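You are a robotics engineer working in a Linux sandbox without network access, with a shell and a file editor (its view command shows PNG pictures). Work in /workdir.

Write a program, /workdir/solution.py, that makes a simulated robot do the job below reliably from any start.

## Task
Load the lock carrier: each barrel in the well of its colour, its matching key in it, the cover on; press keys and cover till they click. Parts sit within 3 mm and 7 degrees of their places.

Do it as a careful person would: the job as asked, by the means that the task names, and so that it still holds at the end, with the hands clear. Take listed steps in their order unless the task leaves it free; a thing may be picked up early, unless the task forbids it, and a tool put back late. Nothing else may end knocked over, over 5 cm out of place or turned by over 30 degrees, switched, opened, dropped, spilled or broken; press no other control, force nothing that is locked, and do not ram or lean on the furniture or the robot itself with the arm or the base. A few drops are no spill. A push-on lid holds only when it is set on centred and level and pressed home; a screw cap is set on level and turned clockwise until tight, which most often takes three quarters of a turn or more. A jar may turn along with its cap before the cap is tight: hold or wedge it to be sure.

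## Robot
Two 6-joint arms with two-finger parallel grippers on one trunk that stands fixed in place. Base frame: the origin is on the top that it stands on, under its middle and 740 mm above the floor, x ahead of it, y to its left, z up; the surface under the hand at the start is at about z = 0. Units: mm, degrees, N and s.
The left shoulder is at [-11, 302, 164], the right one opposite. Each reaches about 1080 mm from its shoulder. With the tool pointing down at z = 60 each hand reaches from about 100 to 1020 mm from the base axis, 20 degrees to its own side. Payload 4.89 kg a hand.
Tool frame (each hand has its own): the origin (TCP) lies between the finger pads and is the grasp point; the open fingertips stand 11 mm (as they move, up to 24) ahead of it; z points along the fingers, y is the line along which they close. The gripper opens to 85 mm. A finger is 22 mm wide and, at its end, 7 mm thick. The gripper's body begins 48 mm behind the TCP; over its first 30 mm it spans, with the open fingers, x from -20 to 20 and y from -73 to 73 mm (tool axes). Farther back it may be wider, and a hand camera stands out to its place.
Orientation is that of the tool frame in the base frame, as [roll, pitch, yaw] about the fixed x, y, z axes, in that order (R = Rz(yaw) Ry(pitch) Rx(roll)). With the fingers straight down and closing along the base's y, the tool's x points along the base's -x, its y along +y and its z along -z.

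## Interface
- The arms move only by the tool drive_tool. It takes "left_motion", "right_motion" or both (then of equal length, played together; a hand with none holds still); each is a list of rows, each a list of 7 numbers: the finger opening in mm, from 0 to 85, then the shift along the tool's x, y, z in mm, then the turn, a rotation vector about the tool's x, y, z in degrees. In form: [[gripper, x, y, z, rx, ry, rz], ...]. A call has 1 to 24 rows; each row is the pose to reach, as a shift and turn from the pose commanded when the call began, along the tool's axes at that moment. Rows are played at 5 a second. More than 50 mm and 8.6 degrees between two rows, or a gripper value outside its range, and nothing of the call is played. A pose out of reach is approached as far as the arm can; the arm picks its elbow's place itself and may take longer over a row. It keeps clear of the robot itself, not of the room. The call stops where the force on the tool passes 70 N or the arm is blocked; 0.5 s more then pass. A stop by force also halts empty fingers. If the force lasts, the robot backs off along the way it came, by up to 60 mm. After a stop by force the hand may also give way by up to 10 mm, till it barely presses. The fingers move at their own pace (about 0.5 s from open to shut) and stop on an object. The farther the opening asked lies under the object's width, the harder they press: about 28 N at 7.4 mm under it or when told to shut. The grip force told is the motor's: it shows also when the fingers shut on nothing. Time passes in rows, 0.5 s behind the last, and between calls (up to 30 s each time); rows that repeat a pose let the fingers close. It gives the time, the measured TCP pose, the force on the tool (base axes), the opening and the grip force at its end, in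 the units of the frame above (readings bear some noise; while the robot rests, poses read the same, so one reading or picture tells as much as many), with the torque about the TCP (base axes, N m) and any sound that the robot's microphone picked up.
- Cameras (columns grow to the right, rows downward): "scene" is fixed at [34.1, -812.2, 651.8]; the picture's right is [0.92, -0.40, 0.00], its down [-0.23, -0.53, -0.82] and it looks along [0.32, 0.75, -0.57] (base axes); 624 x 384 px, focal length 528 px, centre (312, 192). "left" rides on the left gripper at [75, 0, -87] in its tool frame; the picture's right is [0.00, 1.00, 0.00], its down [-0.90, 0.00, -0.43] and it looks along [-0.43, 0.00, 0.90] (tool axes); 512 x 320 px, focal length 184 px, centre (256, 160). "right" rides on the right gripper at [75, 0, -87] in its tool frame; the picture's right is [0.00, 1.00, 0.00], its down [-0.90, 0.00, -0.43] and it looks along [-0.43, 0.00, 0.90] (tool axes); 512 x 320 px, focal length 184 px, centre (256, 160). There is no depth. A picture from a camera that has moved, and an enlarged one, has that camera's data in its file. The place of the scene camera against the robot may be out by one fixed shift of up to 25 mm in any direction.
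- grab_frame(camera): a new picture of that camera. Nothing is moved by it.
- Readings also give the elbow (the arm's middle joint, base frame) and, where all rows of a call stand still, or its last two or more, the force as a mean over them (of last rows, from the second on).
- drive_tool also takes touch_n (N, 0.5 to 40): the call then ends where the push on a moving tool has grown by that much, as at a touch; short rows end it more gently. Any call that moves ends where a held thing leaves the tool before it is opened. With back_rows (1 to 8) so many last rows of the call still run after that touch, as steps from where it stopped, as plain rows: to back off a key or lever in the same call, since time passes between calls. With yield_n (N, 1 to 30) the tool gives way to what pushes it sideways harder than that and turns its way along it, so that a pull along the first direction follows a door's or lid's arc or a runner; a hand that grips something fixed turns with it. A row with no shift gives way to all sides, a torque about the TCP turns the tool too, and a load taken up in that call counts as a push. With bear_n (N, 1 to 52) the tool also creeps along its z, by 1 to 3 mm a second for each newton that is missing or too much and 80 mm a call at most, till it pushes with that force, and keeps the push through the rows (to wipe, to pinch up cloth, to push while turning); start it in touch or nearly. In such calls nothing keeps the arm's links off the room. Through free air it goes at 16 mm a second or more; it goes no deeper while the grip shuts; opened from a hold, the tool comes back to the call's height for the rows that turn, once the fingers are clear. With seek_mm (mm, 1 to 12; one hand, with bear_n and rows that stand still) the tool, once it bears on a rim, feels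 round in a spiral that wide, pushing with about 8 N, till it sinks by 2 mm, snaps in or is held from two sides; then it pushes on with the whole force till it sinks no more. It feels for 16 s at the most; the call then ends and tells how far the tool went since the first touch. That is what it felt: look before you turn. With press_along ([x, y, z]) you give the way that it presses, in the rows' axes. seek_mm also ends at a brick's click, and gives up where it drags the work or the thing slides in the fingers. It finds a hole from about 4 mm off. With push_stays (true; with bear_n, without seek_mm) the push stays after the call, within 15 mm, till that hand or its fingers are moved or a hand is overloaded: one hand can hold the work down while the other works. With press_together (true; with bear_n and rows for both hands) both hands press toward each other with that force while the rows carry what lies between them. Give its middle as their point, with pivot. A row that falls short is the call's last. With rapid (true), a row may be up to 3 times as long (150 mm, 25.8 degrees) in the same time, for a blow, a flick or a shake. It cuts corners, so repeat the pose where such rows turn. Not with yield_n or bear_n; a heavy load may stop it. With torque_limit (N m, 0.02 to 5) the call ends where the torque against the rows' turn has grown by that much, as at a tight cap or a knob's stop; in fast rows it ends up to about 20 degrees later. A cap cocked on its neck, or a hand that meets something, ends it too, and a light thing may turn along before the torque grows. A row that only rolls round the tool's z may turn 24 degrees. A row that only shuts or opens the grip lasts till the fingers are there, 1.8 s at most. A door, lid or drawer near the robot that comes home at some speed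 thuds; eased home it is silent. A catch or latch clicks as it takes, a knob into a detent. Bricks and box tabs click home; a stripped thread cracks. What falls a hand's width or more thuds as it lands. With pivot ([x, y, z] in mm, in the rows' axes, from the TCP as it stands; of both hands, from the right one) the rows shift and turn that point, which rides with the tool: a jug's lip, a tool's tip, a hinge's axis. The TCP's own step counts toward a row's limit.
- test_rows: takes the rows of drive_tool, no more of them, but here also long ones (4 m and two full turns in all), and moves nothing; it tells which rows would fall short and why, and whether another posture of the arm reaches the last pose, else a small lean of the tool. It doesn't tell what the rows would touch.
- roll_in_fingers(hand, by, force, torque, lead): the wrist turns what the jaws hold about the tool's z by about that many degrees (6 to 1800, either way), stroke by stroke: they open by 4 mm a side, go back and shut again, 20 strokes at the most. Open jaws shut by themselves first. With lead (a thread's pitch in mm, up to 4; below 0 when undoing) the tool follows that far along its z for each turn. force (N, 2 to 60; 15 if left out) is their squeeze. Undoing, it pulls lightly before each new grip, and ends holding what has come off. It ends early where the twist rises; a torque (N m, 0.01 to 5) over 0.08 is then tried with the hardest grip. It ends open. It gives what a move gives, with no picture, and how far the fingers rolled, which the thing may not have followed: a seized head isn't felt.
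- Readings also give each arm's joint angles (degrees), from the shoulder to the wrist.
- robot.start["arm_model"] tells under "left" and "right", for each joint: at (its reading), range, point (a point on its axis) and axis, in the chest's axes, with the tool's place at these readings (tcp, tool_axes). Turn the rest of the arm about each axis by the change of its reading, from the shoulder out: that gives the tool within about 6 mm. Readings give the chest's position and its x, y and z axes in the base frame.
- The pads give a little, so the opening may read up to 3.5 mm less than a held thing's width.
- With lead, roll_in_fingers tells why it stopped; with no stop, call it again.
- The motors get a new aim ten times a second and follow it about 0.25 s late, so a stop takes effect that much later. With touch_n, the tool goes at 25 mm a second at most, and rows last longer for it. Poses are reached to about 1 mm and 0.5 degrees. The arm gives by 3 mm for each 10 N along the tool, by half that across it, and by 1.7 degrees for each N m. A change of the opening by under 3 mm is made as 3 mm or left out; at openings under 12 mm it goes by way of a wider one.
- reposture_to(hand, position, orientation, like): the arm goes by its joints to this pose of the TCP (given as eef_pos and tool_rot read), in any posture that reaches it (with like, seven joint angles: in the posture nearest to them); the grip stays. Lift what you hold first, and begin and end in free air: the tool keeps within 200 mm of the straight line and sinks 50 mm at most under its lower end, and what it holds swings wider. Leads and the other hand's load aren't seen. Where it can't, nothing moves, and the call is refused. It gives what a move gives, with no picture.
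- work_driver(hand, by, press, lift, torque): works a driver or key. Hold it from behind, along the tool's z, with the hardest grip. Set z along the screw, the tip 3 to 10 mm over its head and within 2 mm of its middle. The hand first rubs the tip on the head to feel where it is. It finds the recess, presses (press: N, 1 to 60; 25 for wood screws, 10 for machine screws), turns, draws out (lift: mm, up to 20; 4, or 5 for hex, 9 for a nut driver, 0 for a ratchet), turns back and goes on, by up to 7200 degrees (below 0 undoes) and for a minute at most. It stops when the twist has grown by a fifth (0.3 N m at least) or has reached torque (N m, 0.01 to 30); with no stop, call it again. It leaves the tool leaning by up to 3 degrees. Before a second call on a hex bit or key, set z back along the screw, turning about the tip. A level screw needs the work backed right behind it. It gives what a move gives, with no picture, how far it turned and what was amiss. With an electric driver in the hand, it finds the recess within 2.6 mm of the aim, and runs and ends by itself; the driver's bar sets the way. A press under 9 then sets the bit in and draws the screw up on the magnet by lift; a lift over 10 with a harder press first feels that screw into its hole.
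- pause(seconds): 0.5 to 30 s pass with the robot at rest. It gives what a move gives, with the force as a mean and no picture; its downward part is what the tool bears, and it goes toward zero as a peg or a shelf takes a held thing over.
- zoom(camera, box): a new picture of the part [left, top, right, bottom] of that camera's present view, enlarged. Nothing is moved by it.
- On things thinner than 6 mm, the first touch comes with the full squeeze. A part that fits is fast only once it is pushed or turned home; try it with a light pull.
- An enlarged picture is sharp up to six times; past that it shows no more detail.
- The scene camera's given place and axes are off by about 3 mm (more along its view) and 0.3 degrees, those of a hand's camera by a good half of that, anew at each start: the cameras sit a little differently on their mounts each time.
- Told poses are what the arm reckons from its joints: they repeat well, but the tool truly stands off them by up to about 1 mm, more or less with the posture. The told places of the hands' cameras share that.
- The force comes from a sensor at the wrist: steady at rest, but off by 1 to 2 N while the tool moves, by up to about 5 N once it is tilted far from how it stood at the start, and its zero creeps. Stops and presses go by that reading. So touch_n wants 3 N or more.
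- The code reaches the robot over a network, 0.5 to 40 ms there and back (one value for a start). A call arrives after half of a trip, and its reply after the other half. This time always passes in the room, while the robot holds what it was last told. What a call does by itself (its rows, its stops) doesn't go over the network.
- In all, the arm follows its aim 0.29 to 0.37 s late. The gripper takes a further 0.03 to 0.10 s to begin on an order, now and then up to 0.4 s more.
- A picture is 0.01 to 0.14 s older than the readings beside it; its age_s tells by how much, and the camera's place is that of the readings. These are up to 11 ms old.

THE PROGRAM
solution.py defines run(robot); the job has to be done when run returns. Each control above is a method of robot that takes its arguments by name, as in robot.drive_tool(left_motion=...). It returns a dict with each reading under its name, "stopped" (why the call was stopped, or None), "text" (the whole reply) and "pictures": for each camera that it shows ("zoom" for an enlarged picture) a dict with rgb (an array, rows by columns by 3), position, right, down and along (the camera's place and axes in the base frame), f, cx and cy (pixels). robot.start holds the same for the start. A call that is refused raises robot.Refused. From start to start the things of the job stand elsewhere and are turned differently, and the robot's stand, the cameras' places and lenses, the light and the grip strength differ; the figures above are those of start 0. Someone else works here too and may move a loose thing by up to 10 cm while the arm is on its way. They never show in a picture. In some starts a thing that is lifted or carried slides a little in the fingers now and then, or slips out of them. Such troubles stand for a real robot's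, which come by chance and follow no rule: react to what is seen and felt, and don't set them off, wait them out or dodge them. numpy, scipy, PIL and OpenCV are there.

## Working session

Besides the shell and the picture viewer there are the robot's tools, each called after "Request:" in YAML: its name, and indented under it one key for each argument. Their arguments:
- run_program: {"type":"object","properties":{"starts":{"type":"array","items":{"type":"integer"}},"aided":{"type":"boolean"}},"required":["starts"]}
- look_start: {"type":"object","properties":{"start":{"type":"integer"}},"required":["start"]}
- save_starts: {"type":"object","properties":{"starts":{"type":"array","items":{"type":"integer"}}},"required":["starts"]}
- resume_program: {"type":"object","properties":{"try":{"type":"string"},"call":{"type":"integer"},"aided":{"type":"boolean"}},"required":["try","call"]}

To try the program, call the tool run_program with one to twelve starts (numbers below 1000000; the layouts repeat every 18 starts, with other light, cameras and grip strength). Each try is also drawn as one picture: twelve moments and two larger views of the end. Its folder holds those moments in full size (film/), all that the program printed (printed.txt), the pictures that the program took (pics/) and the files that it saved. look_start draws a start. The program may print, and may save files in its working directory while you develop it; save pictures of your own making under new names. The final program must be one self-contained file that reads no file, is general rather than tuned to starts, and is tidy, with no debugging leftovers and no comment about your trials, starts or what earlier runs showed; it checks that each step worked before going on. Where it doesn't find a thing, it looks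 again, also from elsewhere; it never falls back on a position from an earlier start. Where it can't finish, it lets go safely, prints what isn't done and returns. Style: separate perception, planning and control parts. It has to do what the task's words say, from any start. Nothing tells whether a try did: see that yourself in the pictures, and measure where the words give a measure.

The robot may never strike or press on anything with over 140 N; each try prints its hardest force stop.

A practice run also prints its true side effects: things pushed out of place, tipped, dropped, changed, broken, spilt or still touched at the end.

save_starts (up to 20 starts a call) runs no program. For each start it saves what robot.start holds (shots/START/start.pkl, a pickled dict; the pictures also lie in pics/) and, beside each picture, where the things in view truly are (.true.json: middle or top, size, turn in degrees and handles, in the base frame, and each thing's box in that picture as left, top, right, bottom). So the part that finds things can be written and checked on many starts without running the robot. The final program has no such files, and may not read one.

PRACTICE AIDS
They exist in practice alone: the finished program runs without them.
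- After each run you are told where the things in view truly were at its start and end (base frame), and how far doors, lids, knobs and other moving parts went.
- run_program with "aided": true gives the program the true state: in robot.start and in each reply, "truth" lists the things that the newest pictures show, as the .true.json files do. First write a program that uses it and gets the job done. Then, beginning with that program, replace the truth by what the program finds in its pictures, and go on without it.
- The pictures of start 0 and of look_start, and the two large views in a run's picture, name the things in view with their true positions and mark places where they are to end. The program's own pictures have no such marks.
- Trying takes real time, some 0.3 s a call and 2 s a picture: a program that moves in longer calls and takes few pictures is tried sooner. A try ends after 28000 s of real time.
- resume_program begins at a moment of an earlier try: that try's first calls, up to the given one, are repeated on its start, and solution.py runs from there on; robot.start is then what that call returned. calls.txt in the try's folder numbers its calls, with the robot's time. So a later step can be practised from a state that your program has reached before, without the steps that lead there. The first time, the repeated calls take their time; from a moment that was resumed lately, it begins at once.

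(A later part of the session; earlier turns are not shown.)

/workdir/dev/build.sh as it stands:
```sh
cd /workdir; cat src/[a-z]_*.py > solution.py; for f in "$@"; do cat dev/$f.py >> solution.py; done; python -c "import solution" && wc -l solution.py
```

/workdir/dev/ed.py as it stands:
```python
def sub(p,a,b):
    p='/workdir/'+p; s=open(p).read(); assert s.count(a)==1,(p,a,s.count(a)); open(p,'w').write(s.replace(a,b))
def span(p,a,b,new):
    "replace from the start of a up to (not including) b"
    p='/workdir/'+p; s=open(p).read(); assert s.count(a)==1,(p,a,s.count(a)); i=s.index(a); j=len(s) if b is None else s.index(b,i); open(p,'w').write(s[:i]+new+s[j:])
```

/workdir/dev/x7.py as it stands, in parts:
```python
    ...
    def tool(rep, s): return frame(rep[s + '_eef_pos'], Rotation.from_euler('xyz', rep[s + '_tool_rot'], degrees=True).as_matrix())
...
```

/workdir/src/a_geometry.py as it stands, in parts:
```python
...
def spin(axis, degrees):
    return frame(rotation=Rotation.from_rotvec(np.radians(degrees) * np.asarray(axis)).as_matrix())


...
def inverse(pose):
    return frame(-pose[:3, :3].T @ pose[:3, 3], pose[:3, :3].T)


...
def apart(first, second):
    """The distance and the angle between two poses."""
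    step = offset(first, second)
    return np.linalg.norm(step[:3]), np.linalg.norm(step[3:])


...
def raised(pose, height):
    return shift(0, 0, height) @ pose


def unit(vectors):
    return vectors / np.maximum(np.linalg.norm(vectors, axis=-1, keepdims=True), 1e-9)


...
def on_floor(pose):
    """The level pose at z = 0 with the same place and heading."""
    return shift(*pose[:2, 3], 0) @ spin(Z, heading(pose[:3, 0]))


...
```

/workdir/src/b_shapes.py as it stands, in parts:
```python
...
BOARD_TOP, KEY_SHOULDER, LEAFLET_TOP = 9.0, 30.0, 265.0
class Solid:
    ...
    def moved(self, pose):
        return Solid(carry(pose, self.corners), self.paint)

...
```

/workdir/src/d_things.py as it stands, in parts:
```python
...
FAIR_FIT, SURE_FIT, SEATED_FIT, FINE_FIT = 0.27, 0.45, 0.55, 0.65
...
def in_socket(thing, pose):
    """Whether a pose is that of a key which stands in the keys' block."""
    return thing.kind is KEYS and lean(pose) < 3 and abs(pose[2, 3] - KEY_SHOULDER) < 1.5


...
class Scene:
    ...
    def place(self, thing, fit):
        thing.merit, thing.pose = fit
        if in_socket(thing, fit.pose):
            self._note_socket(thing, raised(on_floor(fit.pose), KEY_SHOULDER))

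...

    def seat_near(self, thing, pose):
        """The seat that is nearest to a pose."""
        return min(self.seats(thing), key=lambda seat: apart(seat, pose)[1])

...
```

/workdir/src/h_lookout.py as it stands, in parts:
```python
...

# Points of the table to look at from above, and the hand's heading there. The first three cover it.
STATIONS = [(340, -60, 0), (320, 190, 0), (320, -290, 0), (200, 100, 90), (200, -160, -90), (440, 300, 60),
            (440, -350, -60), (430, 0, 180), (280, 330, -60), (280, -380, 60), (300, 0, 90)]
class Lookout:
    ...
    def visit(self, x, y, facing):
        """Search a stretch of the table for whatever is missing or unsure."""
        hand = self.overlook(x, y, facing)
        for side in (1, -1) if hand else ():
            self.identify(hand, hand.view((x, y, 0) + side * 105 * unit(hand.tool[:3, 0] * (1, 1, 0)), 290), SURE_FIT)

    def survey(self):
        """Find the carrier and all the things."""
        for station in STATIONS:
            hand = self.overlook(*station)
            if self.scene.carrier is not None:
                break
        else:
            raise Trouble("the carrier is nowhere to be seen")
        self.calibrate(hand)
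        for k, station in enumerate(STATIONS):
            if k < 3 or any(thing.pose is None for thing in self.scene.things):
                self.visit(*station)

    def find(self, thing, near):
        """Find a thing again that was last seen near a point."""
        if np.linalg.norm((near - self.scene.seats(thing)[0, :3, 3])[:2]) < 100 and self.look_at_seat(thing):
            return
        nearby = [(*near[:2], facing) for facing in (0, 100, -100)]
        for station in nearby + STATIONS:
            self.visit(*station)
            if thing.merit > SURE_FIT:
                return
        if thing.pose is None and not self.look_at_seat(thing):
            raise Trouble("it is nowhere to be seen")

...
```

View /tmp/m.png

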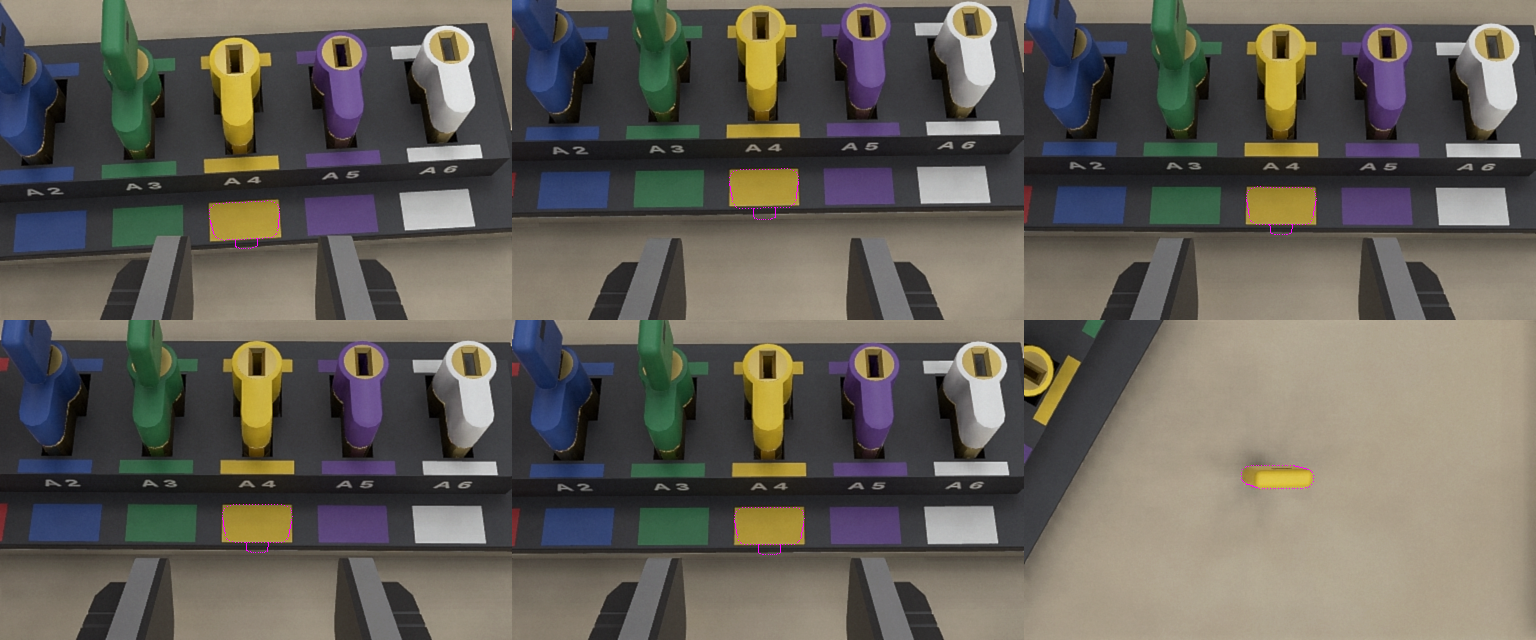

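```bash
cd /workdir && cat > /tmp/e.py <<'EOF'
exec(open('dev/ed.py').read())
span('src/d_things.py','''        if in_socket(thing, fit.pose):
            self._note_socket''','    def seat_near','''        if in_socket(thing, fit.pose) and fit.merit > SURE_FIT:
            self._note_socket(thing, raised(on_floor(fit.pose), KEY_SHOULDER))

    def _note_socket(self, key, socket):
        """Keep a key's socket. If that was elsewhere before, the whole block has been moved."""
        before = self.sockets.get(key.colour, socket)
        socket = min(socket, socket @ spin(Z, 180), key=lambda option: apart(option, before)[1])
        if 8 < apart(socket, before)[0] < 130:
            self.sockets = {colour: socket @ inverse(before) @ pose for colour, pose in self.sockets.items()}
            for other in self.things:
                if other is not key and other.pose is not None and in_socket(other, other.pose):
                    other.pose = socket @ inverse(before) @ other.pose
        self.sockets[key.colour] = socket

''')
EOF
python /tmp/e.py; grep -n "sockets" src/*.py | head -20; grep -h "place .* key" runs/028_*/log.txt | awk '{print $6}' | sort | uniq -c | awk '{printf "%s:%s ",$2,$1}'; echo; for d in runs/028_*; do grep -m3 visited $d/log.txt | tail -1 | cut -c1-200; done
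```

```text
src/d_things.py:72:        self.sockets = {}
src/d_things.py:97:        before = self.sockets.get(key.colour, socket)
src/d_things.py:100:            self.sockets = {colour: socket @ inverse(before) @ pose for colour, pose in self.sockets.items()}
src/d_things.py:104:        self.sockets[key.colour] = socket
src/d_things.py:117:        supports = [(CARRIER, self.carrier), (BOARD, self.board)] + [(KEY_SOCKET, pose) for pose in self.sockets.values()]
0.30:1 0.34:1 0.41:1 0.45:1 0.47:1 0.50:1 0.53:2 0.54:3 0.55:1 0.57:4 0.59:1 0.60:1 0.61:3 0.62:1 0.63:8 0.64:4 0.65:5 0.67:7 0.68:5 0.69:4 0.70:1 0.71:8 0.72:5 0.73:3 0.74:3 0.75:4 0.76:7 0.77:13 0.78:12 0.79:5 0.80:10 0.81:10 0.82:15 0.83:4 0.84:5 0.85:1 0.86:8 0.87:8 0.88:5 0.89:6 0.90:3 0.91:6 0.93:4 0.94:4 
[47 t72] visited (320, -290, 0) board [330.5, 172.9, 4.5] yaw 88 lean 0 leaflet [509.0, -119.0] missing []
[57 t112] visited (320, -290, 0) board [255.3, 209.5, 4.5] yaw 84 lean 0 leaflet [444.0, -188.0] missing ['blue barrel']
[48 t66] visited (320, -290, 0) board [315.6, 167.8, 4.5] yaw 96 lean 0 leaflet [488.0, -92.0] missing []
[46 t66] visited (320, -290, 0) board [296.7, 140.0, 4.5] yaw 90 lean 0 leaflet [492.0, -95.0] missing []
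[48 t92] visited (320, -290, 0) board [270.9, 232.7, 4.5] yaw 90 lean 0 leaflet [460.0, -31.0] missing []
[47 t69] visited (320, -290, 0) board [320.9, 140.6, 4.5] yaw 90 lean 0 leaflet [518.0, -73.0] missing []
[49 t71] visited (320, -290, 0) board [297.8, 153.2, 4.5] yaw 110 lean 0 leaflet [493.0, -65.0] missing []
[51 t68] visited (320, -290, 0) board [309.2, 153.9, 4.5] yaw 91 lean 0 leaflet [482.0, -101.0] missing []
[48 t64] visited (320, -290, 0) board [325.5, 136.1, 4.5] yaw 92 lean 0 leaflet [495.0, -200.0] missing []
[47 t86] visited (320, -290, 0) board [321.0, 240.5, 4.5] yaw 90 lean 0 leaflet [476.0, -108.0] missing []
[48 t71] visited (320, -290, 0) board [320.0, 139.6, 4.5] yaw 90 lean 0 leaflet [479.0, -197.0] missing []
```

```bash
cd /workdir && cat > /tmp/e.py <<'EOF'
exec(open('dev/ed.py').read())
sub('src/h_lookout.py','''unit(hand.tool[:3, 0] * (1, 1, 0)), 290), SURE_FIT)''','''unit(hand.tool[:3, 0] * (1, 1, 0)), 290), FINE_FIT)''')
sub('src/h_lookout.py','''        for station in nearby + STATIONS:
            self.visit(*station)
            if thing.merit > SURE_FIT:
                return
''','''        for count, station in enumerate(nearby + STATIONS, 1):
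            self.visit(*station)
            if thing.merit > (FINE_FIT if count < len(nearby) + MAIN_STATIONS else SURE_FIT):
                return
''')
sub('src/h_lookout.py','''# Points of the table to look at from above, and the hand's heading there. The first three cover it.
''','''# Points of the table to look at from above, and the hand's heading there. The first few cover it.
MAIN_STATIONS = 3
''')
sub('src/h_lookout.py','''            if k < 3 or any(''','''            if k < MAIN_STATIONS or any(''')
EOF
python /tmp/e.py && sh dev/build.sh hook
```

```text
2355 solution.py
```

Request:
run_program:
  starts: [191,224,242,231,239,206,201,219]
  aided: true

```text
start 191: the program ran to its end; ended at 719 s after 465 calls; force stops 0; side effects: none; picture: runs/032_start191/film.png
truly, at the start (base frame, mm): lock carrier middle [272.0, -95.0, 17.0], turned -29.0 degrees; red lock barrel middle [198.0, 158.0, 30.0], turned -159.0 degrees; blue lock barrel middle [282.0, 37.0, 21.0], turned -118.0 degrees; green lock barrel middle [154.0, 172.0, 30.0], turned -81.0 degrees; yellow lock barrel middle [363.0, 42.0, 21.0], turned -85.0 degrees; purple lock barrel middle [185.0, 109.0, 30.0], turned -98.0 degrees; white lock barrel middle [369.0, 206.0, 30.0], turned -38.0 degrees; green door key middle [219.0, -327.0, 32.0], turned -79.0 degrees; clear carrier cover middle [168.0, 276.0, 37.0], turned -176.0 degrees; staple strip middle [780.0, 150.0, 240.0], turned 90.0 degrees; heavy stapler lever middle [761.0, 150.0, 370.0], turned to -0.0 degrees (shut 0.0, open 72.0); staple strip middle [790.0, 49.0, 148.0], turned 90.0 degrees; staple strip middle [790.0, 29.0, 148.0], turned 90.0 degrees; heavy stapler middle [880.0, 150.0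, 190.0], turned 90.0 degrees; lock carrier leaflet middle [557.0, -92.0, 133.0], turned -87.0 degrees; binding comb middle [759.0, -150.0, 150.0], turned 90.0 degrees
truly, at the end (base frame, mm): lock carrier middle [272.0, -95.0, 17.0], turned -29.0 degrees; red lock barrel middle [193.0, -52.0, 37.0], turned -30.0 degrees; blue lock barrel middle [225.0, -70.0, 37.0], turned -29.0 degrees; green lock barrel middle [257.0, -87.0, 37.0], turned -29.0 degrees; yellow lock barrel middle [288.0, -104.0, 37.0], turned -29.0 degrees; white lock barrel middle [351.0, -139.0, 37.0], turned -29.0 degrees; red door key middle [197.0, -45.0, 59.0], turned -29.0 degrees; blue door key middle [229.0, -63.0, 59.0], turned -28.0 degrees; green door key middle [260.0, -80.0, 59.0], turned -29.0 degrees; yellow door key middle [292.0, -97.0, 59.0], turned -29.0 degrees; white door key middle [355.0, -132.0, 59.0], turned -29.0 degrees; clear carrier cover middle [272.0, -95.0, 63.0], turned 151.0 degrees
truly, parts that move: heavy stapler lever turns from 0 (shut) to 72 (open) degrees: -0 at the start, -0 to -0 on the way, -0 at the end; seal press lever turns from 0 (shut) to 72 (open) degrees: -0 at the start, -0 to -0 on the way, -0 at the end
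The carrier is loaded.
calls 465 cpu 183

start 224: the program ran to its end; ended at 802 s after 502 calls; force stops 0; side effects: none; picture: runs/032_start224/film.png
truly, at the start (base frame, mm): lock carrier middle [268.0, -16.0, 17.0], turned 26.0 degrees; red lock barrel middle [219.0, 273.0, 30.0], turned 116.0 degrees; blue lock barrel middle [280.0, 123.0, 21.0], turned 137.0 degrees; green lock barrel middle [264.0, 222.0, 30.0], turned 81.0 degrees; yellow lock barrel middle [119.0, 269.0, 7.0], turned -123.0 degrees; purple lock barrel middle [148.0, 133.0, 21.0], turned -142.0 degrees; white lock barrel middle [377.0, 172.0, 30.0], turned 94.0 degrees; clear carrier cover middle [384.0, 321.0, 37.0], turned -178.0 degrees; staple strip middle [780.0, 200.0, 240.0], turned 90.0 degrees; heavy stapler lever middle [761.0, 200.0, 370.0], turned to -0.0 degrees (shut 0.0, open 72.0); seal press lever middle [765.0, 420.0, 335.0], turned to -0.0 degrees (shut 0.0, open 72.0); heavy stapler middle [880.0, 200.0, 190.0], turned 90.0 degrees; staple strip middle [790.0, 99.0, 148.0], turned 90.0 degrees; staple strip middle [790.0, 79.0, 148.0], turned 90.0 degrees; seal press middle [880.0, 420.0, 192.0], turned 90.0 degrees; comb binder lever middle [770.0, -530.0, 382.0], turned to -0.0 degrees (shut 0.0, open 72.0)
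truly, at the end (base frame, mm): lock carrier middle [267.0, -14.0, 17.0], turned 26.0 degrees; red lock barrel middle [186.0, -53.0, 37.0], turned 25.0 degrees; blue lock barrel middle [219.0, -37.0, 37.0], turned 25.0 degrees; green lock barrel middle [251.0, -21.0, 37.0], turned 26.0 degrees; yellow lock barrel middle [284.0, -6.0, 37.0], turned 26.0 degrees; purple lock barrel middle [316.0, 10.0, 37.0], turned 26.0 degrees; white lock barrel middle [348.0, 26.0, 37.0], turned 26.0 degrees; red door key middle [183.0, -46.0, 59.0], turned 26.0 degrees; blue door key middle [215.0, -30.0, 59.0], turned 25.0 degrees; green door key middle [247.0, -14.0, 59.0], turned 26.0 degrees; yellow door key middle [280.0, 1.0, 59.0], turned 25.0 degrees; purple door key middle [313.0, 17.0, 59.0], turned 26.0 degrees; white door key middle [345.0, 33.0, 59.0], turned 25.0 degrees; clear carrier cover middle [267.0, -14.0, 63.0], turned 25.0 degrees
truly, parts that move: heavy stapler lever turns from 0 (shut) to 72 (open) degrees: -0 at the start, -0 to -0 on the way, -0 at the end; seal press lever turns from 0 (shut) to 72 (open) degrees: -0 at the start, -0 to -0 on the way, -0 at the end; comb binder lever turns from 0 (shut) to 72 (open) degrees: -0 at the start, -0 to -0 on the way, -0 at the end; comb binder closing lever turns from 0 (shut) to 60 (open) degrees: -0 at the start, -0 to -0 on the way, -0 at the end
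red barrel: the left arm finds no way
yellow barrel: the right arm finds no way
The carrier is loaded.
calls 502 cpu 237

start 242: the program ran to its end; ended at 883 s after 534 calls; force stops 0; side effects: none; picture: runs/032_start242/film.png
truly, at the start (base frame, mm): lock carrier middle [268.0, -16.0, 17.0], turned 26.0 degrees; red lock barrel middle [219.0, 273.0, 30.0], turned 116.0 degrees; blue lock barrel middle [280.0, 123.0, 21.0], turned 137.0 degrees; green lock barrel middle [264.0, 222.0, 30.0], turned 81.0 degrees; yellow lock barrel middle [119.0, 269.0, 7.0], turned -123.0 degrees; purple lock barrel middle [148.0, 133.0, 21.0], turned -142.0 degrees; white lock barrel middle [377.0, 172.0, 30.0], turned 94.0 degrees; red door key middle [332.0, -168.0, 32.0], turned -81.0 degrees; clear carrier cover middle [384.0, 321.0, 37.0], turned -178.0 degrees; comb binder closing lever middle [870.0, -341.0, 259.0], turned to -0.0 degrees (shut 0.0, open 60.0); heavy stapler lever middle [761.0, 200.0, 370.0], turned to -0.0 degrees (shut 0.0, open 72.0); binding comb middle [759.0, -100.0, 150.0], turned 90.0 degrees; binding comb middle [786.0, -100.0, 150.0], turned 90.0 degrees; comb binder lever middle [770.0, -530.0, 382.0], turned to -0.0 degrees (shut 0.0, open 72.0); comb binder middle [889.0, -530.0, 201.0], turned 90.0 degrees; comb tray middle [800.0, -100.0, 153.0], turned 90.0 degrees
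truly, at the end (base frame, mm): lock carrier middle [268.0, -16.0, 17.0], turned 26.0 degrees; red lock barrel middle [187.0, -56.0, 37.0], turned 27.0 degrees; blue lock barrel middle [220.0, -40.0, 37.0], turned 28.0 degrees; green lock barrel middle [252.0, -24.0, 37.0], turned 26.0 degrees; yellow lock barrel middle [284.0, -8.0, 37.0], turned 27.0 degrees; purple lock barrel middle [317.0, 8.0, 37.0], turned 27.0 degrees; white lock barrel middle [348.0, 24.0, 37.0], turned 26.0 degrees; red door key middle [183.0, -49.0, 59.0], turned 26.0 degrees; blue door key middle [216.0, -33.0, 59.0], turned 26.0 degrees; green door key middle [248.0, -17.0, 59.0], turned 26.0 degrees; yellow door key middle [280.0, -1.0, 59.0], turned 26.0 degrees; purple door key middle [313.0, 16.0, 59.0], turned 26.0 degrees; white door key middle [345.0, 31.0, 59.0], turned 26.0 degrees; clear carrier cover middle [268.0, -16.0, 63.0], turned 26.0 degrees
truly, parts that move: comb binder closing lever turns from 0 (shut) to 60 (open) degrees: -0 at the start, -0 to -0 on the way, -0 at the end; heavy stapler lever turns from 0 (shut) to 72 (open) degrees: -0 at the start, -0 to -0 on the way, -0 at the end; comb binder lever turns from 0 (shut) to 72 (open) degrees: -0 at the start, -0 to -0 on the way, -0 at the end; seal press lever turns from 0 (shut) to 72 (open) degrees: -0 at the start, -0 to -0 on the way, -0 at the end; eyelet press lever turns from 0 (shut) to 72 (open) degrees: -0 at the start, -0 to -0 on the way, -0 at the end
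yellow barrel: the right arm stopped in row 4 (right hand): the held thing left the tool; the commanded pose is now the measured one
The carrier is loaded.
calls 534 cpu 287

start 231: the program ran to its end; ended at 973 s after 582 calls; force stops 0; side effects: none; picture: runs/032_start231/film.png
truly, at the start (base frame, mm): lock carrier middle [219.0, -9.0, 17.0], turned -139.0 degrees; red lock barrel middle [171.0, 184.0, 7.0], turned -90.0 degrees; blue lock barrel middle [224.0, 238.0, 30.0], turned 2.0 degrees; green lock barrel middle [436.0, 235.0, 30.0], turned 49.0 degrees; yellow lock barrel middle [347.0, 107.0, 7.0], turned 7.0 degrees; purple lock barrel middle [402.0, 81.0, 21.0], turned -98.0 degrees; white lock barrel middle [329.0, 231.0, 30.0], turned -23.0 degrees; red door key middle [321.0, -234.0, 32.0], turned -92.0 degrees; blue door key middle [265.0, -232.0, 32.0], turned -92.0 degrees; green door key middle [208.0, -273.0, 32.0], turned -92.0 degrees; yellow door key middle [320.0, -278.0, 32.0], turned -92.0 degrees; purple door key middle [210.0, -229.0, 32.0], turned -92.0 degrees; white door key middle [264.0, -276.0, 32.0], turned -92.0 degrees; clear carrier cover middle [287.0, 332.0, 37.0], turned 0.0 degrees; staple strip middle [830.0, 200.0, 240.0], turned 90.0 degrees; heavy stapler lever middle [811.0, 200.0, 370.0], turned to -0.0 degrees (shut 0.0, open 72.0)
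truly, at the end (base frame, mm): lock carrier middle [219.0, -9.0, 17.0], turned -139.0 degrees; red lock barrel middle [288.0, 50.0, 37.0], turned -138.0 degrees; blue lock barrel middle [260.0, 27.0, 37.0], turned -139.0 degrees; green lock barrel middle [233.0, 3.0, 37.0], turned -139.0 degrees; yellow lock barrel middle [206.0, -20.0, 37.0], turned -139.0 degrees; purple lock barrel middle [179.0, -44.0, 37.0], turned -140.0 degrees; white lock barrel middle [151.0, -67.0, 37.0], turned -140.0 degrees; red door key middle [293.0, 44.0, 59.0], turned -139.0 degrees; blue door key middle [266.0, 21.0, 59.0], turned -139.0 degrees; green door key middle [239.0, -3.0, 59.0], turned -140.0 degrees; yellow door key middle [211.0, -26.0, 59.0], turned -139.0 degrees; purple door key middle [184.0, -50.0, 59.0], turned -139.0 degrees; white door key middle [156.0, -73.0, 59.0], turned -139.0 degrees; clear carrier cover middle [219.0, -9.0, 63.0], turned -139.0 degrees
truly, parts that move: heavy stapler lever turns from 0 (shut) to 72 (open) degrees: -0 at the start, -0 to -0 on the way, -0 at the end; seal press lever turns from 0 (shut) to 72 (open) degrees: -0 at the start, -0 to -0 on the way, -0 at the end
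blue barrel: the right arm stopped in row 6 (right hand): the held thing left the tool; the commanded pose is now the measured one
yellow barrel: it cannot be set down as it lies in the fingers
yellow barrel: it slipped out of the fingers
The carrier is loaded.
calls 582 cpu 286

start 239: the program ran to its end; ended at 1516 s after 705 calls; force stops 0; side effects: none; picture: runs/032_start239/film.png
truly, at the start (base frame, mm): lock carrier middle [276.0, 36.0, 17.0], turned -164.0 degrees; red lock barrel middle [322.0, 222.0, 30.0], turned 136.0 degrees; blue lock barrel middle [265.0, 114.0, 7.0], turned 11.0 degrees; green lock barrel middle [162.0, 229.0, 30.0], turned 99.0 degrees; yellow lock barrel middle [229.0, 225.0, 30.0], turned 58.0 degrees; purple lock barrel middle [122.0, 158.0, 7.0], turned -101.0 degrees; white lock barrel middle [380.0, 211.0, 30.0], turned 158.0 degrees; red door key middle [308.0, -235.0, 32.0], turned -88.0 degrees; blue door key middle [252.0, -237.0, 32.0], turned -88.0 degrees; green door key middle [198.0, -283.0, 32.0], turned -88.0 degrees; yellow door key middle [310.0, -279.0, 32.0], turned -88.0 degrees; purple door key middle [196.0, -239.0, 32.0], turned -88.0 degrees; white door key middle [254.0, -281.0, 32.0], turned -88.0 degrees; clear carrier cover middle [382.0, 311.0, 37.0], turned 169.0 degrees; heavy stapler lever middle [761.0, 200.0, 370.0], turned to -0.0 degrees (shut 0.0, open 72.0); staple strip middle [790.0, 99.0, 148.0], turned 90.0 degrees
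truly, at the end (base frame, mm): lock carrier middle [276.0, 36.0, 17.0], turned -164.0 degrees; red lock barrel middle [362.0, 60.0, 37.0], turned -163.0 degrees; blue lock barrel middle [328.0, 51.0, 37.0], turned -164.0 degrees; green lock barrel middle [293.0, 41.0, 37.0], turned -164.0 degrees; yellow lock barrel middle [259.0, 31.0, 37.0], turned -164.0 degrees; purple lock barrel middle [224.0, 22.0, 37.0], turned -163.0 degrees; white lock barrel middle [190.0, 12.0, 37.0], turned -164.0 degrees; red door key middle [365.0, 53.0, 59.0], turned 15.0 degrees; blue door key middle [331.0, 43.0, 59.0], turned 16.0 degrees; green door key middle [295.0, 33.0, 59.0], turned 16.0 degrees; yellow door key middle [261.0, 24.0, 60.0], turned 16.0 degrees; purple door key middle [227.0, 14.0, 59.0], turned 16.0 degrees; white door key middle [192.0, 4.0, 59.0], turned -165.0 degrees; clear carrier cover middle [276.0, 36.0, 63.0], turned 16.0 degrees
truly, parts that move: heavy stapler lever turns from 0 (shut) to 72 (open) degrees: -0 at the start, -0 to -0 on the way, -0 at the end; seal press lever turns from 0 (shut) to 72 (open) degrees: -0 at the start, -0 to -0 on the way, -0 at the end
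green barrel: the left arm finds no way
The carrier is loaded.
calls 705 cpu 691

start 206: the program ran to its end; ended at 926 s after 568 calls; force stops 0; side effects: none; picture: runs/032_start206/film.png
truly, at the start (base frame, mm): lock carrier middle [268.0, -16.0, 17.0], turned 26.0 degrees; red lock barrel middle [219.0, 272.0, 30.0], turned 116.0 degrees; blue lock barrel middle [280.0, 123.0, 21.0], turned 137.0 degrees; green lock barrel middle [265.0, 222.0, 30.0], turned 81.0 degrees; purple lock barrel middle [148.0, 133.0, 21.0], turned -142.0 degrees; white lock barrel middle [378.0, 172.0, 30.0], turned 94.0 degrees; red door key middle [332.0, -168.0, 32.0], turned -81.0 degrees; blue door key middle [277.0, -177.0, 32.0], turned -81.0 degrees; green door key middle [229.0, -229.0, 32.0], turned -81.0 degrees; yellow door key middle [339.0, -211.0, 32.0], turned -81.0 degrees; purple door key middle [221.0, -186.0, 32.0], turned -81.0 degrees; white door key middle [284.0, -220.0, 32.0], turned -81.0 degrees; clear carrier cover middle [384.0, 321.0, 37.0], turned -178.0 degrees; staple strip middle [780.0, 200.0, 240.0], turned 90.0 degrees; heavy stapler lever middle [761.0, 200.0, 370.0], turned to -0.0 degrees (shut 0.0, open 72.0); seal press lever middle [765.0, 420.0, 335.0], turned to -0.0 degrees (shut 0.0, open 72.0)
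truly, at the end (base frame, mm): lock carrier middle [268.0, -15.0, 17.0], turned 26.0 degrees; red lock barrel middle [188.0, -55.0, 37.0], turned 25.0 degrees; blue lock barrel middle [220.0, -39.0, 37.0], turned 26.0 degrees; green lock barrel middle [252.0, -23.0, 37.0], turned 25.0 degrees; yellow lock barrel middle [284.0, -7.0, 37.0], turned 26.0 degrees; purple lock barrel middle [317.0, 9.0, 37.0], turned 26.0 degrees; white lock barrel middle [349.0, 25.0, 37.0], turned 27.0 degrees; red door key middle [184.0, -48.0, 59.0], turned 26.0 degrees; blue door key middle [216.0, -32.0, 59.0], turned 26.0 degrees; green door key middle [249.0, -16.0, 59.0], turned 26.0 degrees; yellow door key middle [281.0, 0.0, 59.0], turned 27.0 degrees; purple door key middle [313.0, 16.0, 59.0], turned 27.0 degrees; white door key middle [345.0, 32.0, 59.0], turned 27.0 degrees; clear carrier cover middle [268.0, -15.0, 63.0], turned 26.0 degrees
truly, parts that move: heavy stapler lever turns from 0 (shut) to 72 (open) degrees: -0 at the start, -0 to -0 on the way, -0 at the end; seal press lever turns from 0 (shut) to 72 (open) degrees: -0 at the start, -0 to -0 on the way, -0 at the end
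red barrel: the left arm finds no way
green barrel: the left arm stopped in row 7 (left hand): the held thing left the tool; the commanded pose is now the measured one
yellow barrel: the right arm finds no way
The carrier is loaded.
calls 568 cpu 288

start 201: the program ran to its end; ended at 616 s after 420 calls; force stops 0; side effects: none; picture: runs/032_start201/film.png
truly, at the start (base frame, mm): lock carrier middle [233.0, -111.0, 17.0], turned -81.0 degrees; red lock barrel middle [406.0, -3.0, 21.0], turned 11.0 degrees; blue lock barrel middle [377.0, 134.0, 30.0], turned 109.0 degrees; green lock barrel middle [412.0, 66.0, 30.0], turned -56.0 degrees; yellow lock barrel middle [254.0, 136.0, 30.0], turned 16.0 degrees; purple lock barrel middle [309.0, 115.0, 30.0], turned 142.0 degrees; white lock barrel middle [334.0, 3.0, 21.0], turned -48.0 degrees; red door key middle [339.0, -306.0, 32.0], turned -79.0 degrees; blue door key middle [284.0, -316.0, 32.0], turned -79.0 degrees; green door key middle [237.0, -370.0, 32.0], turned -79.0 degrees; yellow door key middle [347.0, -349.0, 32.0], turned -79.0 degrees; purple door key middle [229.0, -327.0, 32.0], turned -79.0 degrees; white door key middle [292.0, -360.0, 32.0], turned -79.0 degrees; clear carrier cover middle [193.0, 215.0, 37.0], turned -14.0 degrees; lock carrier leaflet middle [591.0, -87.0, 133.0], turned -87.0 degrees; barrel board middle [297.0, 139.0, 5.0], turned -90.0 degrees
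truly, at the end (base frame, mm): lock carrier middle [233.0, -111.0, 17.0], turned -81.0 degrees; red lock barrel middle [219.0, -22.0, 37.0], turned -81.0 degrees; blue lock barrel middle [224.0, -58.0, 37.0], turned -80.0 degrees; green lock barrel middle [230.0, -94.0, 37.0], turned -81.0 degrees; yellow lock barrel middle [236.0, -129.0, 37.0], turned -81.0 degrees; purple lock barrel middle [242.0, -165.0, 37.0], turned -81.0 degrees; white lock barrel middle [248.0, -200.0, 37.0], turned -79.0 degrees; red door key middle [227.0, -21.0, 59.0], turned -81.0 degrees; blue door key middle [232.0, -57.0, 59.0], turned -81.0 degrees; green door key middle [238.0, -93.0, 59.0], turned -80.0 degrees; yellow door key middle [244.0, -128.0, 59.0], turned -81.0 degrees; purple door key middle [250.0, -164.0, 59.0], turned -81.0 degrees; white door key middle [256.0, -199.0, 59.0], turned -81.0 degrees; clear carrier cover middle [233.0, -111.0, 63.0], turned 99.0 degrees
The carrier is loaded.
calls 420 cpu 142

start 219: the program ran to its end; ended at 877 s after 566 calls; force stops 0; side effects: none; picture: runs/032_start219/film.png
truly, at the start (base frame, mm): lock carrier middle [233.0, -111.0, 17.0], turned -81.0 degrees; red lock barrel middle [406.0, -3.0, 21.0], turned 11.0 degrees; blue lock barrel middle [377.0, 134.0, 30.0], turned 109.0 degrees; green lock barrel middle [412.0, 66.0, 30.0], turned -56.0 degrees; purple lock barrel middle [309.0, 115.0, 30.0], turned 142.0 degrees; white lock barrel middle [333.0, 3.0, 21.0], turned -48.0 degrees; red door key middle [339.0, -305.0, 32.0], turned -79.0 degrees; blue door key middle [284.0, -316.0, 32.0], turned -79.0 degrees; green door key middle [237.0, -370.0, 32.0], turned -79.0 degrees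; yellow door key middle [347.0, -349.0, 32.0], turned -79.0 degrees; purple door key middle [229.0, -327.0, 32.0], turned -79.0 degrees; white door key middle [292.0, -359.0, 32.0], turned -79.0 degrees; clear carrier cover middle [193.0, 215.0, 37.0], turned -14.0 degrees; lock carrier leaflet middle [591.0, -87.0, 133.0], turned -87.0 degrees; barrel board middle [296.0, 139.0, 5.0], turned -90.0 degrees; heavy stapler lever middle [811.0, 100.0, 370.0], turned to -0.0 degrees (shut 0.0, open 72.0)
truly, at the end (base frame, mm): lock carrier middle [233.0, -111.0, 17.0], turned -81.0 degrees; red lock barrel middle [218.0, -23.0, 37.0], turned -80.0 degrees; blue lock barrel middle [224.0, -58.0, 37.0], turned -82.0 degrees; green lock barrel middle [230.0, -94.0, 37.0], turned -80.0 degrees; yellow lock barrel middle [236.0, -129.0, 37.0], turned -81.0 degrees; purple lock barrel middle [241.0, -165.0, 37.0], turned -82.0 degrees; white lock barrel middle [247.0, -201.0, 37.0], turned -81.0 degrees; red door key middle [226.0, -21.0, 59.0], turned -81.0 degrees; blue door key middle [232.0, -57.0, 59.0], turned -81.0 degrees; green door key middle [237.0, -93.0, 59.0], turned -81.0 degrees; yellow door key middle [243.0, -128.0, 59.0], turned -81.0 degrees; purple door key middle [249.0, -164.0, 59.0], turned -81.0 degrees; white door key middle [255.0, -199.0, 59.0], turned -80.0 degrees; clear carrier cover middle [233.0, -111.0, 63.0], turned 99.0 degrees
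truly, parts that move: heavy stapler lever turns from 0 (shut) to 72 (open) degrees: -0 at the start, -0 to -0 on the way, -0 at the end
blue barrel: the left arm stopped in row 5 (left hand): the held thing left the tool; the commanded pose is now the measured one
green barrel: the left arm stopped in row 7 (left hand): the held thing left the tool; the commanded pose is now the measured one
green barrel: the left arm stopped in row 5 (left hand): the held thing left the tool; the commanded pose is now the measured one
purple barrel: the left arm stopped in row 7 (left hand): the held thing left the tool; the commanded pose is now the measured one
The carrier is loaded.
calls 566 cpu 265
```

```bash
cd /workdir && grep -c LEANT runs/032_*/log.txt; grep -hE "EXCEPTION" runs/032_*/log.txt | head; grep -E "plan|TROUBLE|visited|GONE|heard (thud|kn)|STOPPED" runs/032_start239/log.txt | cut -c1-210 | head -70
```

```text
runs/032_start191/log.txt:0
runs/032_start201/log.txt:0
runs/032_start206/log.txt:0
runs/032_start219/log.txt:0
runs/032_start224/log.txt:0
runs/032_start231/log.txt:0
runs/032_start239/log.txt:0
runs/032_start242/log.txt:0
[31 t36] visited (340, -60, 0) board [270.1, 231.3, 4.5] yaw 90 lean 0 leaflet [462.0, -30.0] missing ['red barrel', 'green barrel', 'yellow barrel', 'purple barrel', 'white barrel', 'green key', 'white key', '
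[45 t63] visited (320, 190, 0) board [270.1, 231.3, 4.5] yaw 90 lean 0 leaflet [462.0, -30.0] missing ['green key', 'white key']
[55 t103] visited (320, -290, 0) board [270.1, 231.3, 4.5] yaw 90 lean 0 leaflet [462.0, -30.0] missing []
[55 t103] plan red barrel left cost 3.1 w 17 home True tilt-in-thing 0 goal [362.0, 61.0, 16.0] tool lean 0 cpu 1.6
[59 t140] plan red barrel left cost 0.9 w 17 home True tilt-in-thing 0 goal [362.0, 61.0, 16.0] tool lean 0 cpu 1.6
[80 t169] plan blue barrel left cost 16.8 w 33 home False tilt-in-thing 60 goal [270.0, -60.0, 0.0] tool lean 60 cpu 3.7
[84 t175] plan blue barrel left cost 15.3 w 33 home False tilt-in-thing 60 goal [270.0, -60.0, 0.0] tool lean 60 cpu 3.7
[103 t213] plan blue barrel left cost 6.2 w 33 home True tilt-in-thing 0 goal [328.0, 51.0, 16.0] tool lean 0 cpu 1.6
[108 t218] plan blue barrel left cost 4.1 w 33 home True tilt-in-thing 0 goal [328.0, 51.0, 16.0] tool lean 0 cpu 1.6
[126 t252]   STOPPED stopped in row 6 (left hand): it sank and bears again, or is held from two sides; the commanded pose is now the measured one
[130 t257] plan green barrel left cost 6.7 w 33 home True tilt-in-thing 0 goal [293.0, 41.0, 16.0] tool lean 0 cpu 1.5
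[134 t263] plan green barrel left cost 4.9 w 33 home True tilt-in-thing 0 goal [293.0, 41.0, 16.0] tool lean 0 cpu 1.5
[135 t263] TROUBLE the left arm finds no way
[135 t263] plan green barrel left cost 6.5 w 33 home True tilt-in-thing 15 goal [293.0, 41.0, 16.0] tool lean 15 cpu 1.5
[139 t269] plan green barrel left cost 4.9 w 33 home True tilt-in-thing 15 goal [293.0, 41.0, 16.0] tool lean 15 cpu 1.5
[160 t299] plan yellow barrel left cost 6.3 w 33 home True tilt-in-thing 0 goal [258.0, 31.0, 16.0] tool lean 0 cpu 1.4
[164 t303] plan yellow barrel left cost 4.7 w 33 home True tilt-in-thing 0 goal [258.0, 31.0, 16.0] tool lean 0 cpu 1.5
[187 t337] plan purple barrel left cost 6.3 w 33 home False tilt-in-thing 90 goal [258.0, -80.0, 7.0] tool lean 0 cpu 16.4
[191 t356] plan purple barrel left cost 4.8 w 33 home False tilt-in-thing 90 goal [258.0, -80.0, 7.0] tool lean 0 cpu 16.8
[209 t400] plan purple barrel left cost 3.4 w 33 home False tilt-in-thing 90 goal [258.0, -80.0, 7.0] tool lean 0 cpu 18.9
[214 t420] plan purple barrel left cost 3.4 w 33 home False tilt-in-thing 90 goal [258.0, -80.0, 7.0] tool lean 0 cpu 18.9
[229 t467] plan purple barrel left cost 3.4 w 33 home False tilt-in-thing 90 goal [258.0, -80.0, 7.0] tool lean 0 cpu 19.0
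[234 t487] plan purple barrel left cost 3.4 w 33 home False tilt-in-thing 90 goal [258.0, -80.0, 7.0] tool lean 0 cpu 18.4
[249 t534] plan purple barrel left cost 3.4 w 33 home False tilt-in-thing 90 goal [258.0, -80.0, 7.0] tool lean 0 cpu 18.2
[254 t554] plan purple barrel left cost 3.4 w 33 home False tilt-in-thing 90 goal [258.0, -80.0, 7.0] tool lean 0 cpu 17.7
[269 t600] plan purple barrel left cost 3.4 w 33 home False tilt-in-thing 90 goal [258.0, -80.0, 7.0] tool lean 0 cpu 17.3
[274 t618] plan purple barrel left cost 3.4 w 33 home False tilt-in-thing 90 goal [258.0, -80.0, 7.0] tool lean 0 cpu 18.0
[289 t665] plan purple barrel left cost 3.4 w 33 home False tilt-in-thing 90 goal [258.0, -80.0, 7.0] tool lean 0 cpu 17.7
[294 t684] plan purple barrel left cost 3.4 w 33 home False tilt-in-thing 90 goal [258.0, -80.0, 7.0] tool lean 0 cpu 16.8
[309 t729] plan purple barrel left cost 3.4 w 33 home False tilt-in-thing 90 goal [258.0, -80.0, 7.0] tool lean 0 cpu 16.9
[314 t748] plan purple barrel left cost 3.4 w 33 home False tilt-in-thing 90 goal [258.0, -80.0, 7.0] tool lean 0 cpu 17.6
[329 t794] plan purple barrel left cost 3.4 w 33 home False tilt-in-thing 90 goal [258.0, -80.0, 7.0] tool lean 0 cpu 16.7
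[334 t812] plan purple barrel left cost 3.4 w 33 home False tilt-in-thing 90 goal [258.0, -80.0, 7.0] tool lean 0 cpu 17.3
[349 t857] plan purple barrel left cost 3.4 w 33 home False tilt-in-thing 90 goal [258.0, -80.0, 7.0] tool lean 0 cpu 17.1
[354 t876] plan purple barrel left cost 3.4 w 33 home False tilt-in-thing 90 goal [258.0, -80.0, 7.0] tool lean 0 cpu 17.5
[369 t922] plan purple barrel left cost 3.4 w 33 home False tilt-in-thing 90 goal [258.0, -80.0, 7.0] tool lean 0 cpu 17.6
[374 t940] plan purple barrel left cost 3.4 w 33 home False tilt-in-thing 90 goal [258.0, -80.0, 7.0] tool lean 0 cpu 18.0
[389 t987] plan purple barrel left cost 3.4 w 33 home False tilt-in-thing 90 goal [258.0, -80.0, 7.0] tool lean 0 cpu 17.3
[394 t1006] plan purple barrel left cost 3.4 w 33 home False tilt-in-thing 90 goal [258.0, -80.0, 7.0] tool lean 0 cpu 17.1
[409 t1052] plan purple barrel left cost 3.4 w 33 home False tilt-in-thing 90 goal [258.0, -80.0, 7.0] tool lean 0 cpu 17.7
[414 t1070] plan purple barrel left cost 3.4 w 33 home False tilt-in-thing 90 goal [258.0, -80.0, 7.0] tool lean 0 cpu 18.0
[429 t1118] plan white barrel left cost 2.6 w 17 home True tilt-in-thing 0 goal [189.0, 12.0, 16.0] tool lean 0 cpu 1.3
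[433 t1122] plan white barrel left cost 0.9 w 17 home True tilt-in-thing 0 goal [189.0, 12.0, 16.0] tool lean 0 cpu 1.2
[463 t1153] visited (np.float64(257.79829486776066), np.float64(-79.99218891199166), 0) board [270.1, 231.3, 4.5] yaw 90 lean 0 leaflet [462.0, -30.0] missing []
[463 t1153] plan purple barrel left cost 14.2 w 33 home False tilt-in-thing 45 goal [240.0, -90.0, 0.0] tool lean 45 cpu 3.7
[463 t1153] plan purple barrel left cost 14.2 w 33 home False tilt-in-thing 45 goal [240.0, -90.0, 0.0] tool lean 45 cpu 3.7
[468 t1178] plan purple barrel left cost 12.1 w 33 home False tilt-in-thing 45 goal [240.0, -120.0, 0.0] tool lean 45 cpu 3.9
[486 t1213] plan purple barrel left cost 5.4 w 33 home True tilt-in-thing 0 goal [224.0, 21.0, 16.0] tool lean 0 cpu 1.8
[491 t1218] plan purple barrel left cost 3.7 w 33 home True tilt-in-thing 0 goal [224.0, 21.0, 16.0] tool lean 0 cpu 1.9
[509 t1251]   STOPPED stopped in row 6 (left hand): it sank and bears again, or is held from two sides; the commanded pose is now the measured one
[513 t1256] plan red key left cost 3.9 w 22 home True tilt-in-thing 0 goal [364.0, 53.0, 57.0] tool lean 0 cpu 0.7
[517 t1260] plan red key left cost 1.8 w 22 home True tilt-in-thing 0 goal [364.0, 53.0, 57.0] tool lean 0 cpu 0.7
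[540 t1291] plan blue key left cost 3.7 w 22 home True tilt-in-thing 0 goal [330.0, 43.0, 57.0] tool lean 0 cpu 0.7
[544 t1296] plan blue key left cost 1.7 w 22 home True tilt-in-thing 0 goal [330.0, 43.0, 57.0] tool lean 0 cpu 0.7
[567 t1327] plan green key left cost 3.7 w 22 home True tilt-in-thing 0 goal [296.0, 33.0, 57.0] tool lean 0 cpu 0.6
[571 t1332] plan green key left cost 1.8 w 22 home True tilt-in-thing 0 goal [296.0, 33.0, 57.0] tool lean 0 cpu 0.6
[594 t1362] plan yellow key left cost 3.9 w 22 home True tilt-in-thing 0 goal [261.0, 24.0, 57.0] tool lean 0 cpu 0.6
[598 t1367] plan yellow key left cost 1.9 w 22 home True tilt-in-thing 0 goal [261.0, 24.0, 57.0] tool lean 0 cpu 0.6
[620 t1396] plan purple key left cost 3.6 w 22 home True tilt-in-thing 0 goal [226.0, 14.0, 57.0] tool lean 0 cpu 0.6
[624 t1401] plan purple key left cost 1.5 w 22 home True tilt-in-thing 0 goal [226.0, 14.0, 57.0] tool lean 0 cpu 0.6
[647 t1431] plan white key left cost 3.9 w 22 home True tilt-in-thing 0 goal [191.0, 4.0, 57.0] tool lean 0 cpu 0.5
[651 t1435] plan white key left cost 1.9 w 22 home True tilt-in-thing 0 goal [191.0, 4.0, 57.0] tool lean 0 cpu 0.6
[674 t1464] plan cover left cost 12.2 w 70 home True tilt-in-thing 15 goal [276.0, 36.0, 16.0] tool lean 15 cpu 0.8
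[678 t1470] plan cover left cost 10.1 w 70 home True tilt-in-thing 15 goal [276.0, 36.0, 16.0] tool lean 15 cpu 0.8
```

```bash
cd /workdir && grep -E "plan|TROUBLE|visited|GONE|heard [^s]|STOPPED|SLID" runs/032_start219/log.txt | cut -c1-190 | head -70
```

```text
[31 t34] visited (340, -60, 0) board [296.7, 137.6, 4.5] yaw 90 lean 0 leaflet [495.0, -97.0] missing ['red key', 'blue key', 'green key', 'yellow key', 'purple key', 'white key', 'cover']
[39 t57] visited (320, 190, 0) board [296.7, 137.6, 4.5] yaw 90 lean 0 leaflet [495.0, -97.0] missing ['red key', 'blue key', 'green key', 'yellow key', 'purple key', 'white key']
[50 t73] visited (320, -290, 0) board [296.7, 137.6, 4.5] yaw 90 lean 0 leaflet [495.0, -97.0] missing []
[50 t73] plan red barrel left cost 2.9 w 17 home True tilt-in-thing 0 goal [218.0, -23.0, 16.0] tool lean 0 cpu 2.0
[54 t109] plan red barrel left cost 0.9 w 17 home True tilt-in-thing 0 goal [218.0, -23.0, 16.0] tool lean 0 cpu 1.8
[75 t139] plan blue barrel left cost 6.3 w 33 home True tilt-in-thing 0 goal [224.0, -58.0, 16.0] tool lean 0 cpu 2.0
[79 t146] plan blue barrel left cost 4.4 w 33 home True tilt-in-thing 0 goal [224.0, -58.0, 16.0] tool lean 0 cpu 1.9
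[86 t157]   STOPPED stopped in row 5 (left hand): the held thing left the tool; the commanded pose is now the measured one
[86 t157] TROUBLE the left arm stopped in row 5 (left hand): the held thing left the tool; the commanded pose is now the measured one
[95 t162] visited (np.float64(376.6), np.float64(134.1), 0) board [296.7, 137.6, 4.5] yaw 90 lean 0 leaflet [495.0, -97.0] missing []
[95 t162] plan blue barrel left cost 6.6 w 33 home True tilt-in-thing 0 goal [224.0, -58.0, 16.0] tool lean 0 cpu 2.0
[99 t182] plan blue barrel left cost 4.7 w 33 home True tilt-in-thing 0 goal [224.0, -58.0, 16.0] tool lean 0 cpu 2.1
[121 t214] plan green barrel left cost 5.1 w 33 home True tilt-in-thing 0 goal [229.0, -94.0, 16.0] tool lean 0 cpu 1.6
[125 t218] plan green barrel left cost 3.5 w 33 home True tilt-in-thing 0 goal [229.0, -94.0, 16.0] tool lean 0 cpu 1.7
[134 t231]   STOPPED stopped in row 7 (left hand): the held thing left the tool; the commanded pose is now the measured one
[134 t231]   heard thud
[134 t231] TROUBLE the left arm stopped in row 7 (left hand): the held thing left the tool; the commanded pose is now the measured one
[153 t251] visited (np.float64(231.7), np.float64(-92.0), 0) board [296.7, 137.6, 4.5] yaw 90 lean 0 leaflet [495.0, -97.0] missing []
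[153 t251] plan green barrel left cost 8.0 w 41 home False tilt-in-thing 90 goal [370.0, -30.0, 7.0] tool lean 5 cpu 14.1
[157 t283] plan green barrel left cost 5.9 w 41 home False tilt-in-thing 90 goal [370.0, -30.0, 7.0] tool lean 5 cpu 13.3
[175 t322] plan green barrel left cost 14.2 w 33 home False tilt-in-thing 60 goal [390.0, 90.0, 9.0] tool lean 60 cpu 3.2
[180 t330] plan green barrel left cost 12.0 w 33 home False tilt-in-thing 60 goal [390.0, 90.0, 9.0] tool lean 60 cpu 3.1
[189 t349]   STOPPED stopped in row 5 (left hand): the held thing left the tool; the commanded pose is now the measured one
[189 t349]   heard thud
[189 t349] TROUBLE the left arm stopped in row 5 (left hand): the held thing left the tool; the commanded pose is now the measured one
[197 t351] visited (np.float64(389.8), np.float64(-7.5), 0) board [296.7, 137.6, 4.5] yaw 90 lean 0 leaflet [495.0, -97.0] missing []
[197 t351] plan green barrel left cost 12.0 w 33 home False tilt-in-thing 30 goal [390.0, -30.0, 0.0] tool lean 30 cpu 4.2
[202 t375] plan green barrel left cost 10.2 w 33 home False tilt-in-thing 30 goal [390.0, -30.0, 0.0] tool lean 30 cpu 3.9
[220 t407] plan green barrel left cost 5.3 w 33 home True tilt-in-thing 0 goal [230.0, -94.0, 16.0] tool lean 0 cpu 1.8
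[225 t411] plan green barrel left cost 3.7 w 33 home True tilt-in-thing 0 goal [230.0, -94.0, 16.0] tool lean 0 cpu 1.7
[246 t443] plan yellow barrel left cost 7.0 w 17 home True tilt-in-thing 0 goal [236.0, -129.0, 16.0] tool lean 0 cpu 0.8
[250 t446] plan yellow barrel left cost 5.7 w 17 home True tilt-in-thing 0 goal [236.0, -129.0, 16.0] tool lean 0 cpu 0.7
[260 t461]   held yellow barrel 0.73 SLID [-0.3, 0.3, 0.6, 0.0, 2.6, 2.9]
[271 t475] plan purple barrel left cost 6.6 w 33 home True tilt-in-thing 0 goal [241.0, -165.0, 16.0] tool lean 0 cpu 1.5
[276 t482] plan purple barrel left cost 4.5 w 33 home True tilt-in-thing 0 goal [241.0, -165.0, 16.0] tool lean 0 cpu 1.5
[285 t496]   STOPPED stopped in row 7 (left hand): the held thing left the tool; the commanded pose is now the measured one
[285 t496]   heard thud
[285 t496] TROUBLE the left arm stopped in row 7 (left hand): the held thing left the tool; the commanded pose is now the measured one
[293 t498] visited (np.float64(311.1), np.float64(31.4), 0) board [296.7, 137.6, 4.5] yaw 90 lean 0 leaflet [495.0, -97.0] missing []
[293 t498] plan purple barrel left cost 6.7 w 33 home True tilt-in-thing 15 goal [241.0, -165.0, 16.0] tool lean 15 cpu 1.8
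[297 t512] plan purple barrel left cost 5.1 w 33 home True tilt-in-thing 15 goal [241.0, -165.0, 16.0] tool lean 15 cpu 1.8
[319 t542] plan white barrel left cost 6.0 w 33 home True tilt-in-thing 0 goal [247.0, -201.0, 16.0] tool lean 0 cpu 1.5
[324 t550] plan white barrel left cost 5.0 w 33 home True tilt-in-thing 0 goal [247.0, -201.0, 16.0] tool lean 0 cpu 1.6
[345 t579] plan red key left cost 3.2 w 22 home True tilt-in-thing 0 goal [226.0, -22.0, 57.0] tool lean 0 cpu 0.7
[349 t582] plan red key left cost 1.6 w 22 home True tilt-in-thing 0 goal [226.0, -22.0, 57.0] tool lean 0 cpu 0.6
[372 t610] plan blue key left cost 3.9 w 22 home True tilt-in-thing 0 goal [232.0, -57.0, 57.0] tool lean 0 cpu 0.6
[376 t613] plan blue key left cost 2.0 w 22 home True tilt-in-thing 0 goal [232.0, -57.0, 57.0] tool lean 0 cpu 0.6
[399 t641] plan green key left cost 3.5 w 22 home True tilt-in-thing 0 goal [238.0, -93.0, 57.0] tool lean 0 cpu 0.6
[403 t644] plan green key left cost 1.7 w 22 home True tilt-in-thing 0 goal [238.0, -93.0, 57.0] tool lean 0 cpu 0.6
[413 t657]   held green key 0.79 SLID [0.3, 0.1, 3.7, 0.2, 0.1, 0.2]
[426 t672] plan yellow key left cost 3.7 w 22 home True tilt-in-thing 0 goal [243.0, -128.0, 57.0] tool lean 0 cpu 0.6
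[430 t675] plan yellow key left cost 1.9 w 22 home True tilt-in-thing 0 goal [243.0, -128.0, 57.0] tool lean 0 cpu 0.6
[453 t703] plan purple key left cost 3.3 w 22 home True tilt-in-thing 0 goal [249.0, -164.0, 57.0] tool lean 0 cpu 0.6
[457 t706] plan purple key left cost 1.6 w 22 home True tilt-in-thing 0 goal [249.0, -164.0, 57.0] tool lean 0 cpu 0.6
[480 t733] plan white key left cost 3.6 w 22 home True tilt-in-thing 0 goal [255.0, -199.0, 57.0] tool lean 0 cpu 0.6
[484 t736] plan white key left cost 2.0 w 22 home True tilt-in-thing 0 goal [255.0, -199.0, 57.0] tool lean 0 cpu 0.5
[507 t766] plan cover left cost 10.6 w 70 home False tilt-in-thing 45 goal [330.0, 180.0, 9.0] tool lean 45 cpu 3.6
[511 t772] plan cover left cost 8.9 w 70 home False tilt-in-thing 45 goal [330.0, 180.0, 9.0] tool lean 45 cpu 3.6
[529 t804] plan cover left cost 2.2 w 14 home True tilt-in-thing 0 goal [233.0, -111.0, 16.0] tool lean 0 cpu 0.7
[534 t809] plan cover left cost 0.5 w 14 home True tilt-in-thing 0 goal [233.0, -111.0, 16.0] tool lean 0 cpu 0.8
[549 t837]   held cover 0.53 SLID [0.3, 0.0, 5.4, 0.0, -1.4, -0.3]
[553 t840]   held cover 0.57 SLID [0.0, 0.1, 6.2, 0.0, -2.2, -0.3]
```

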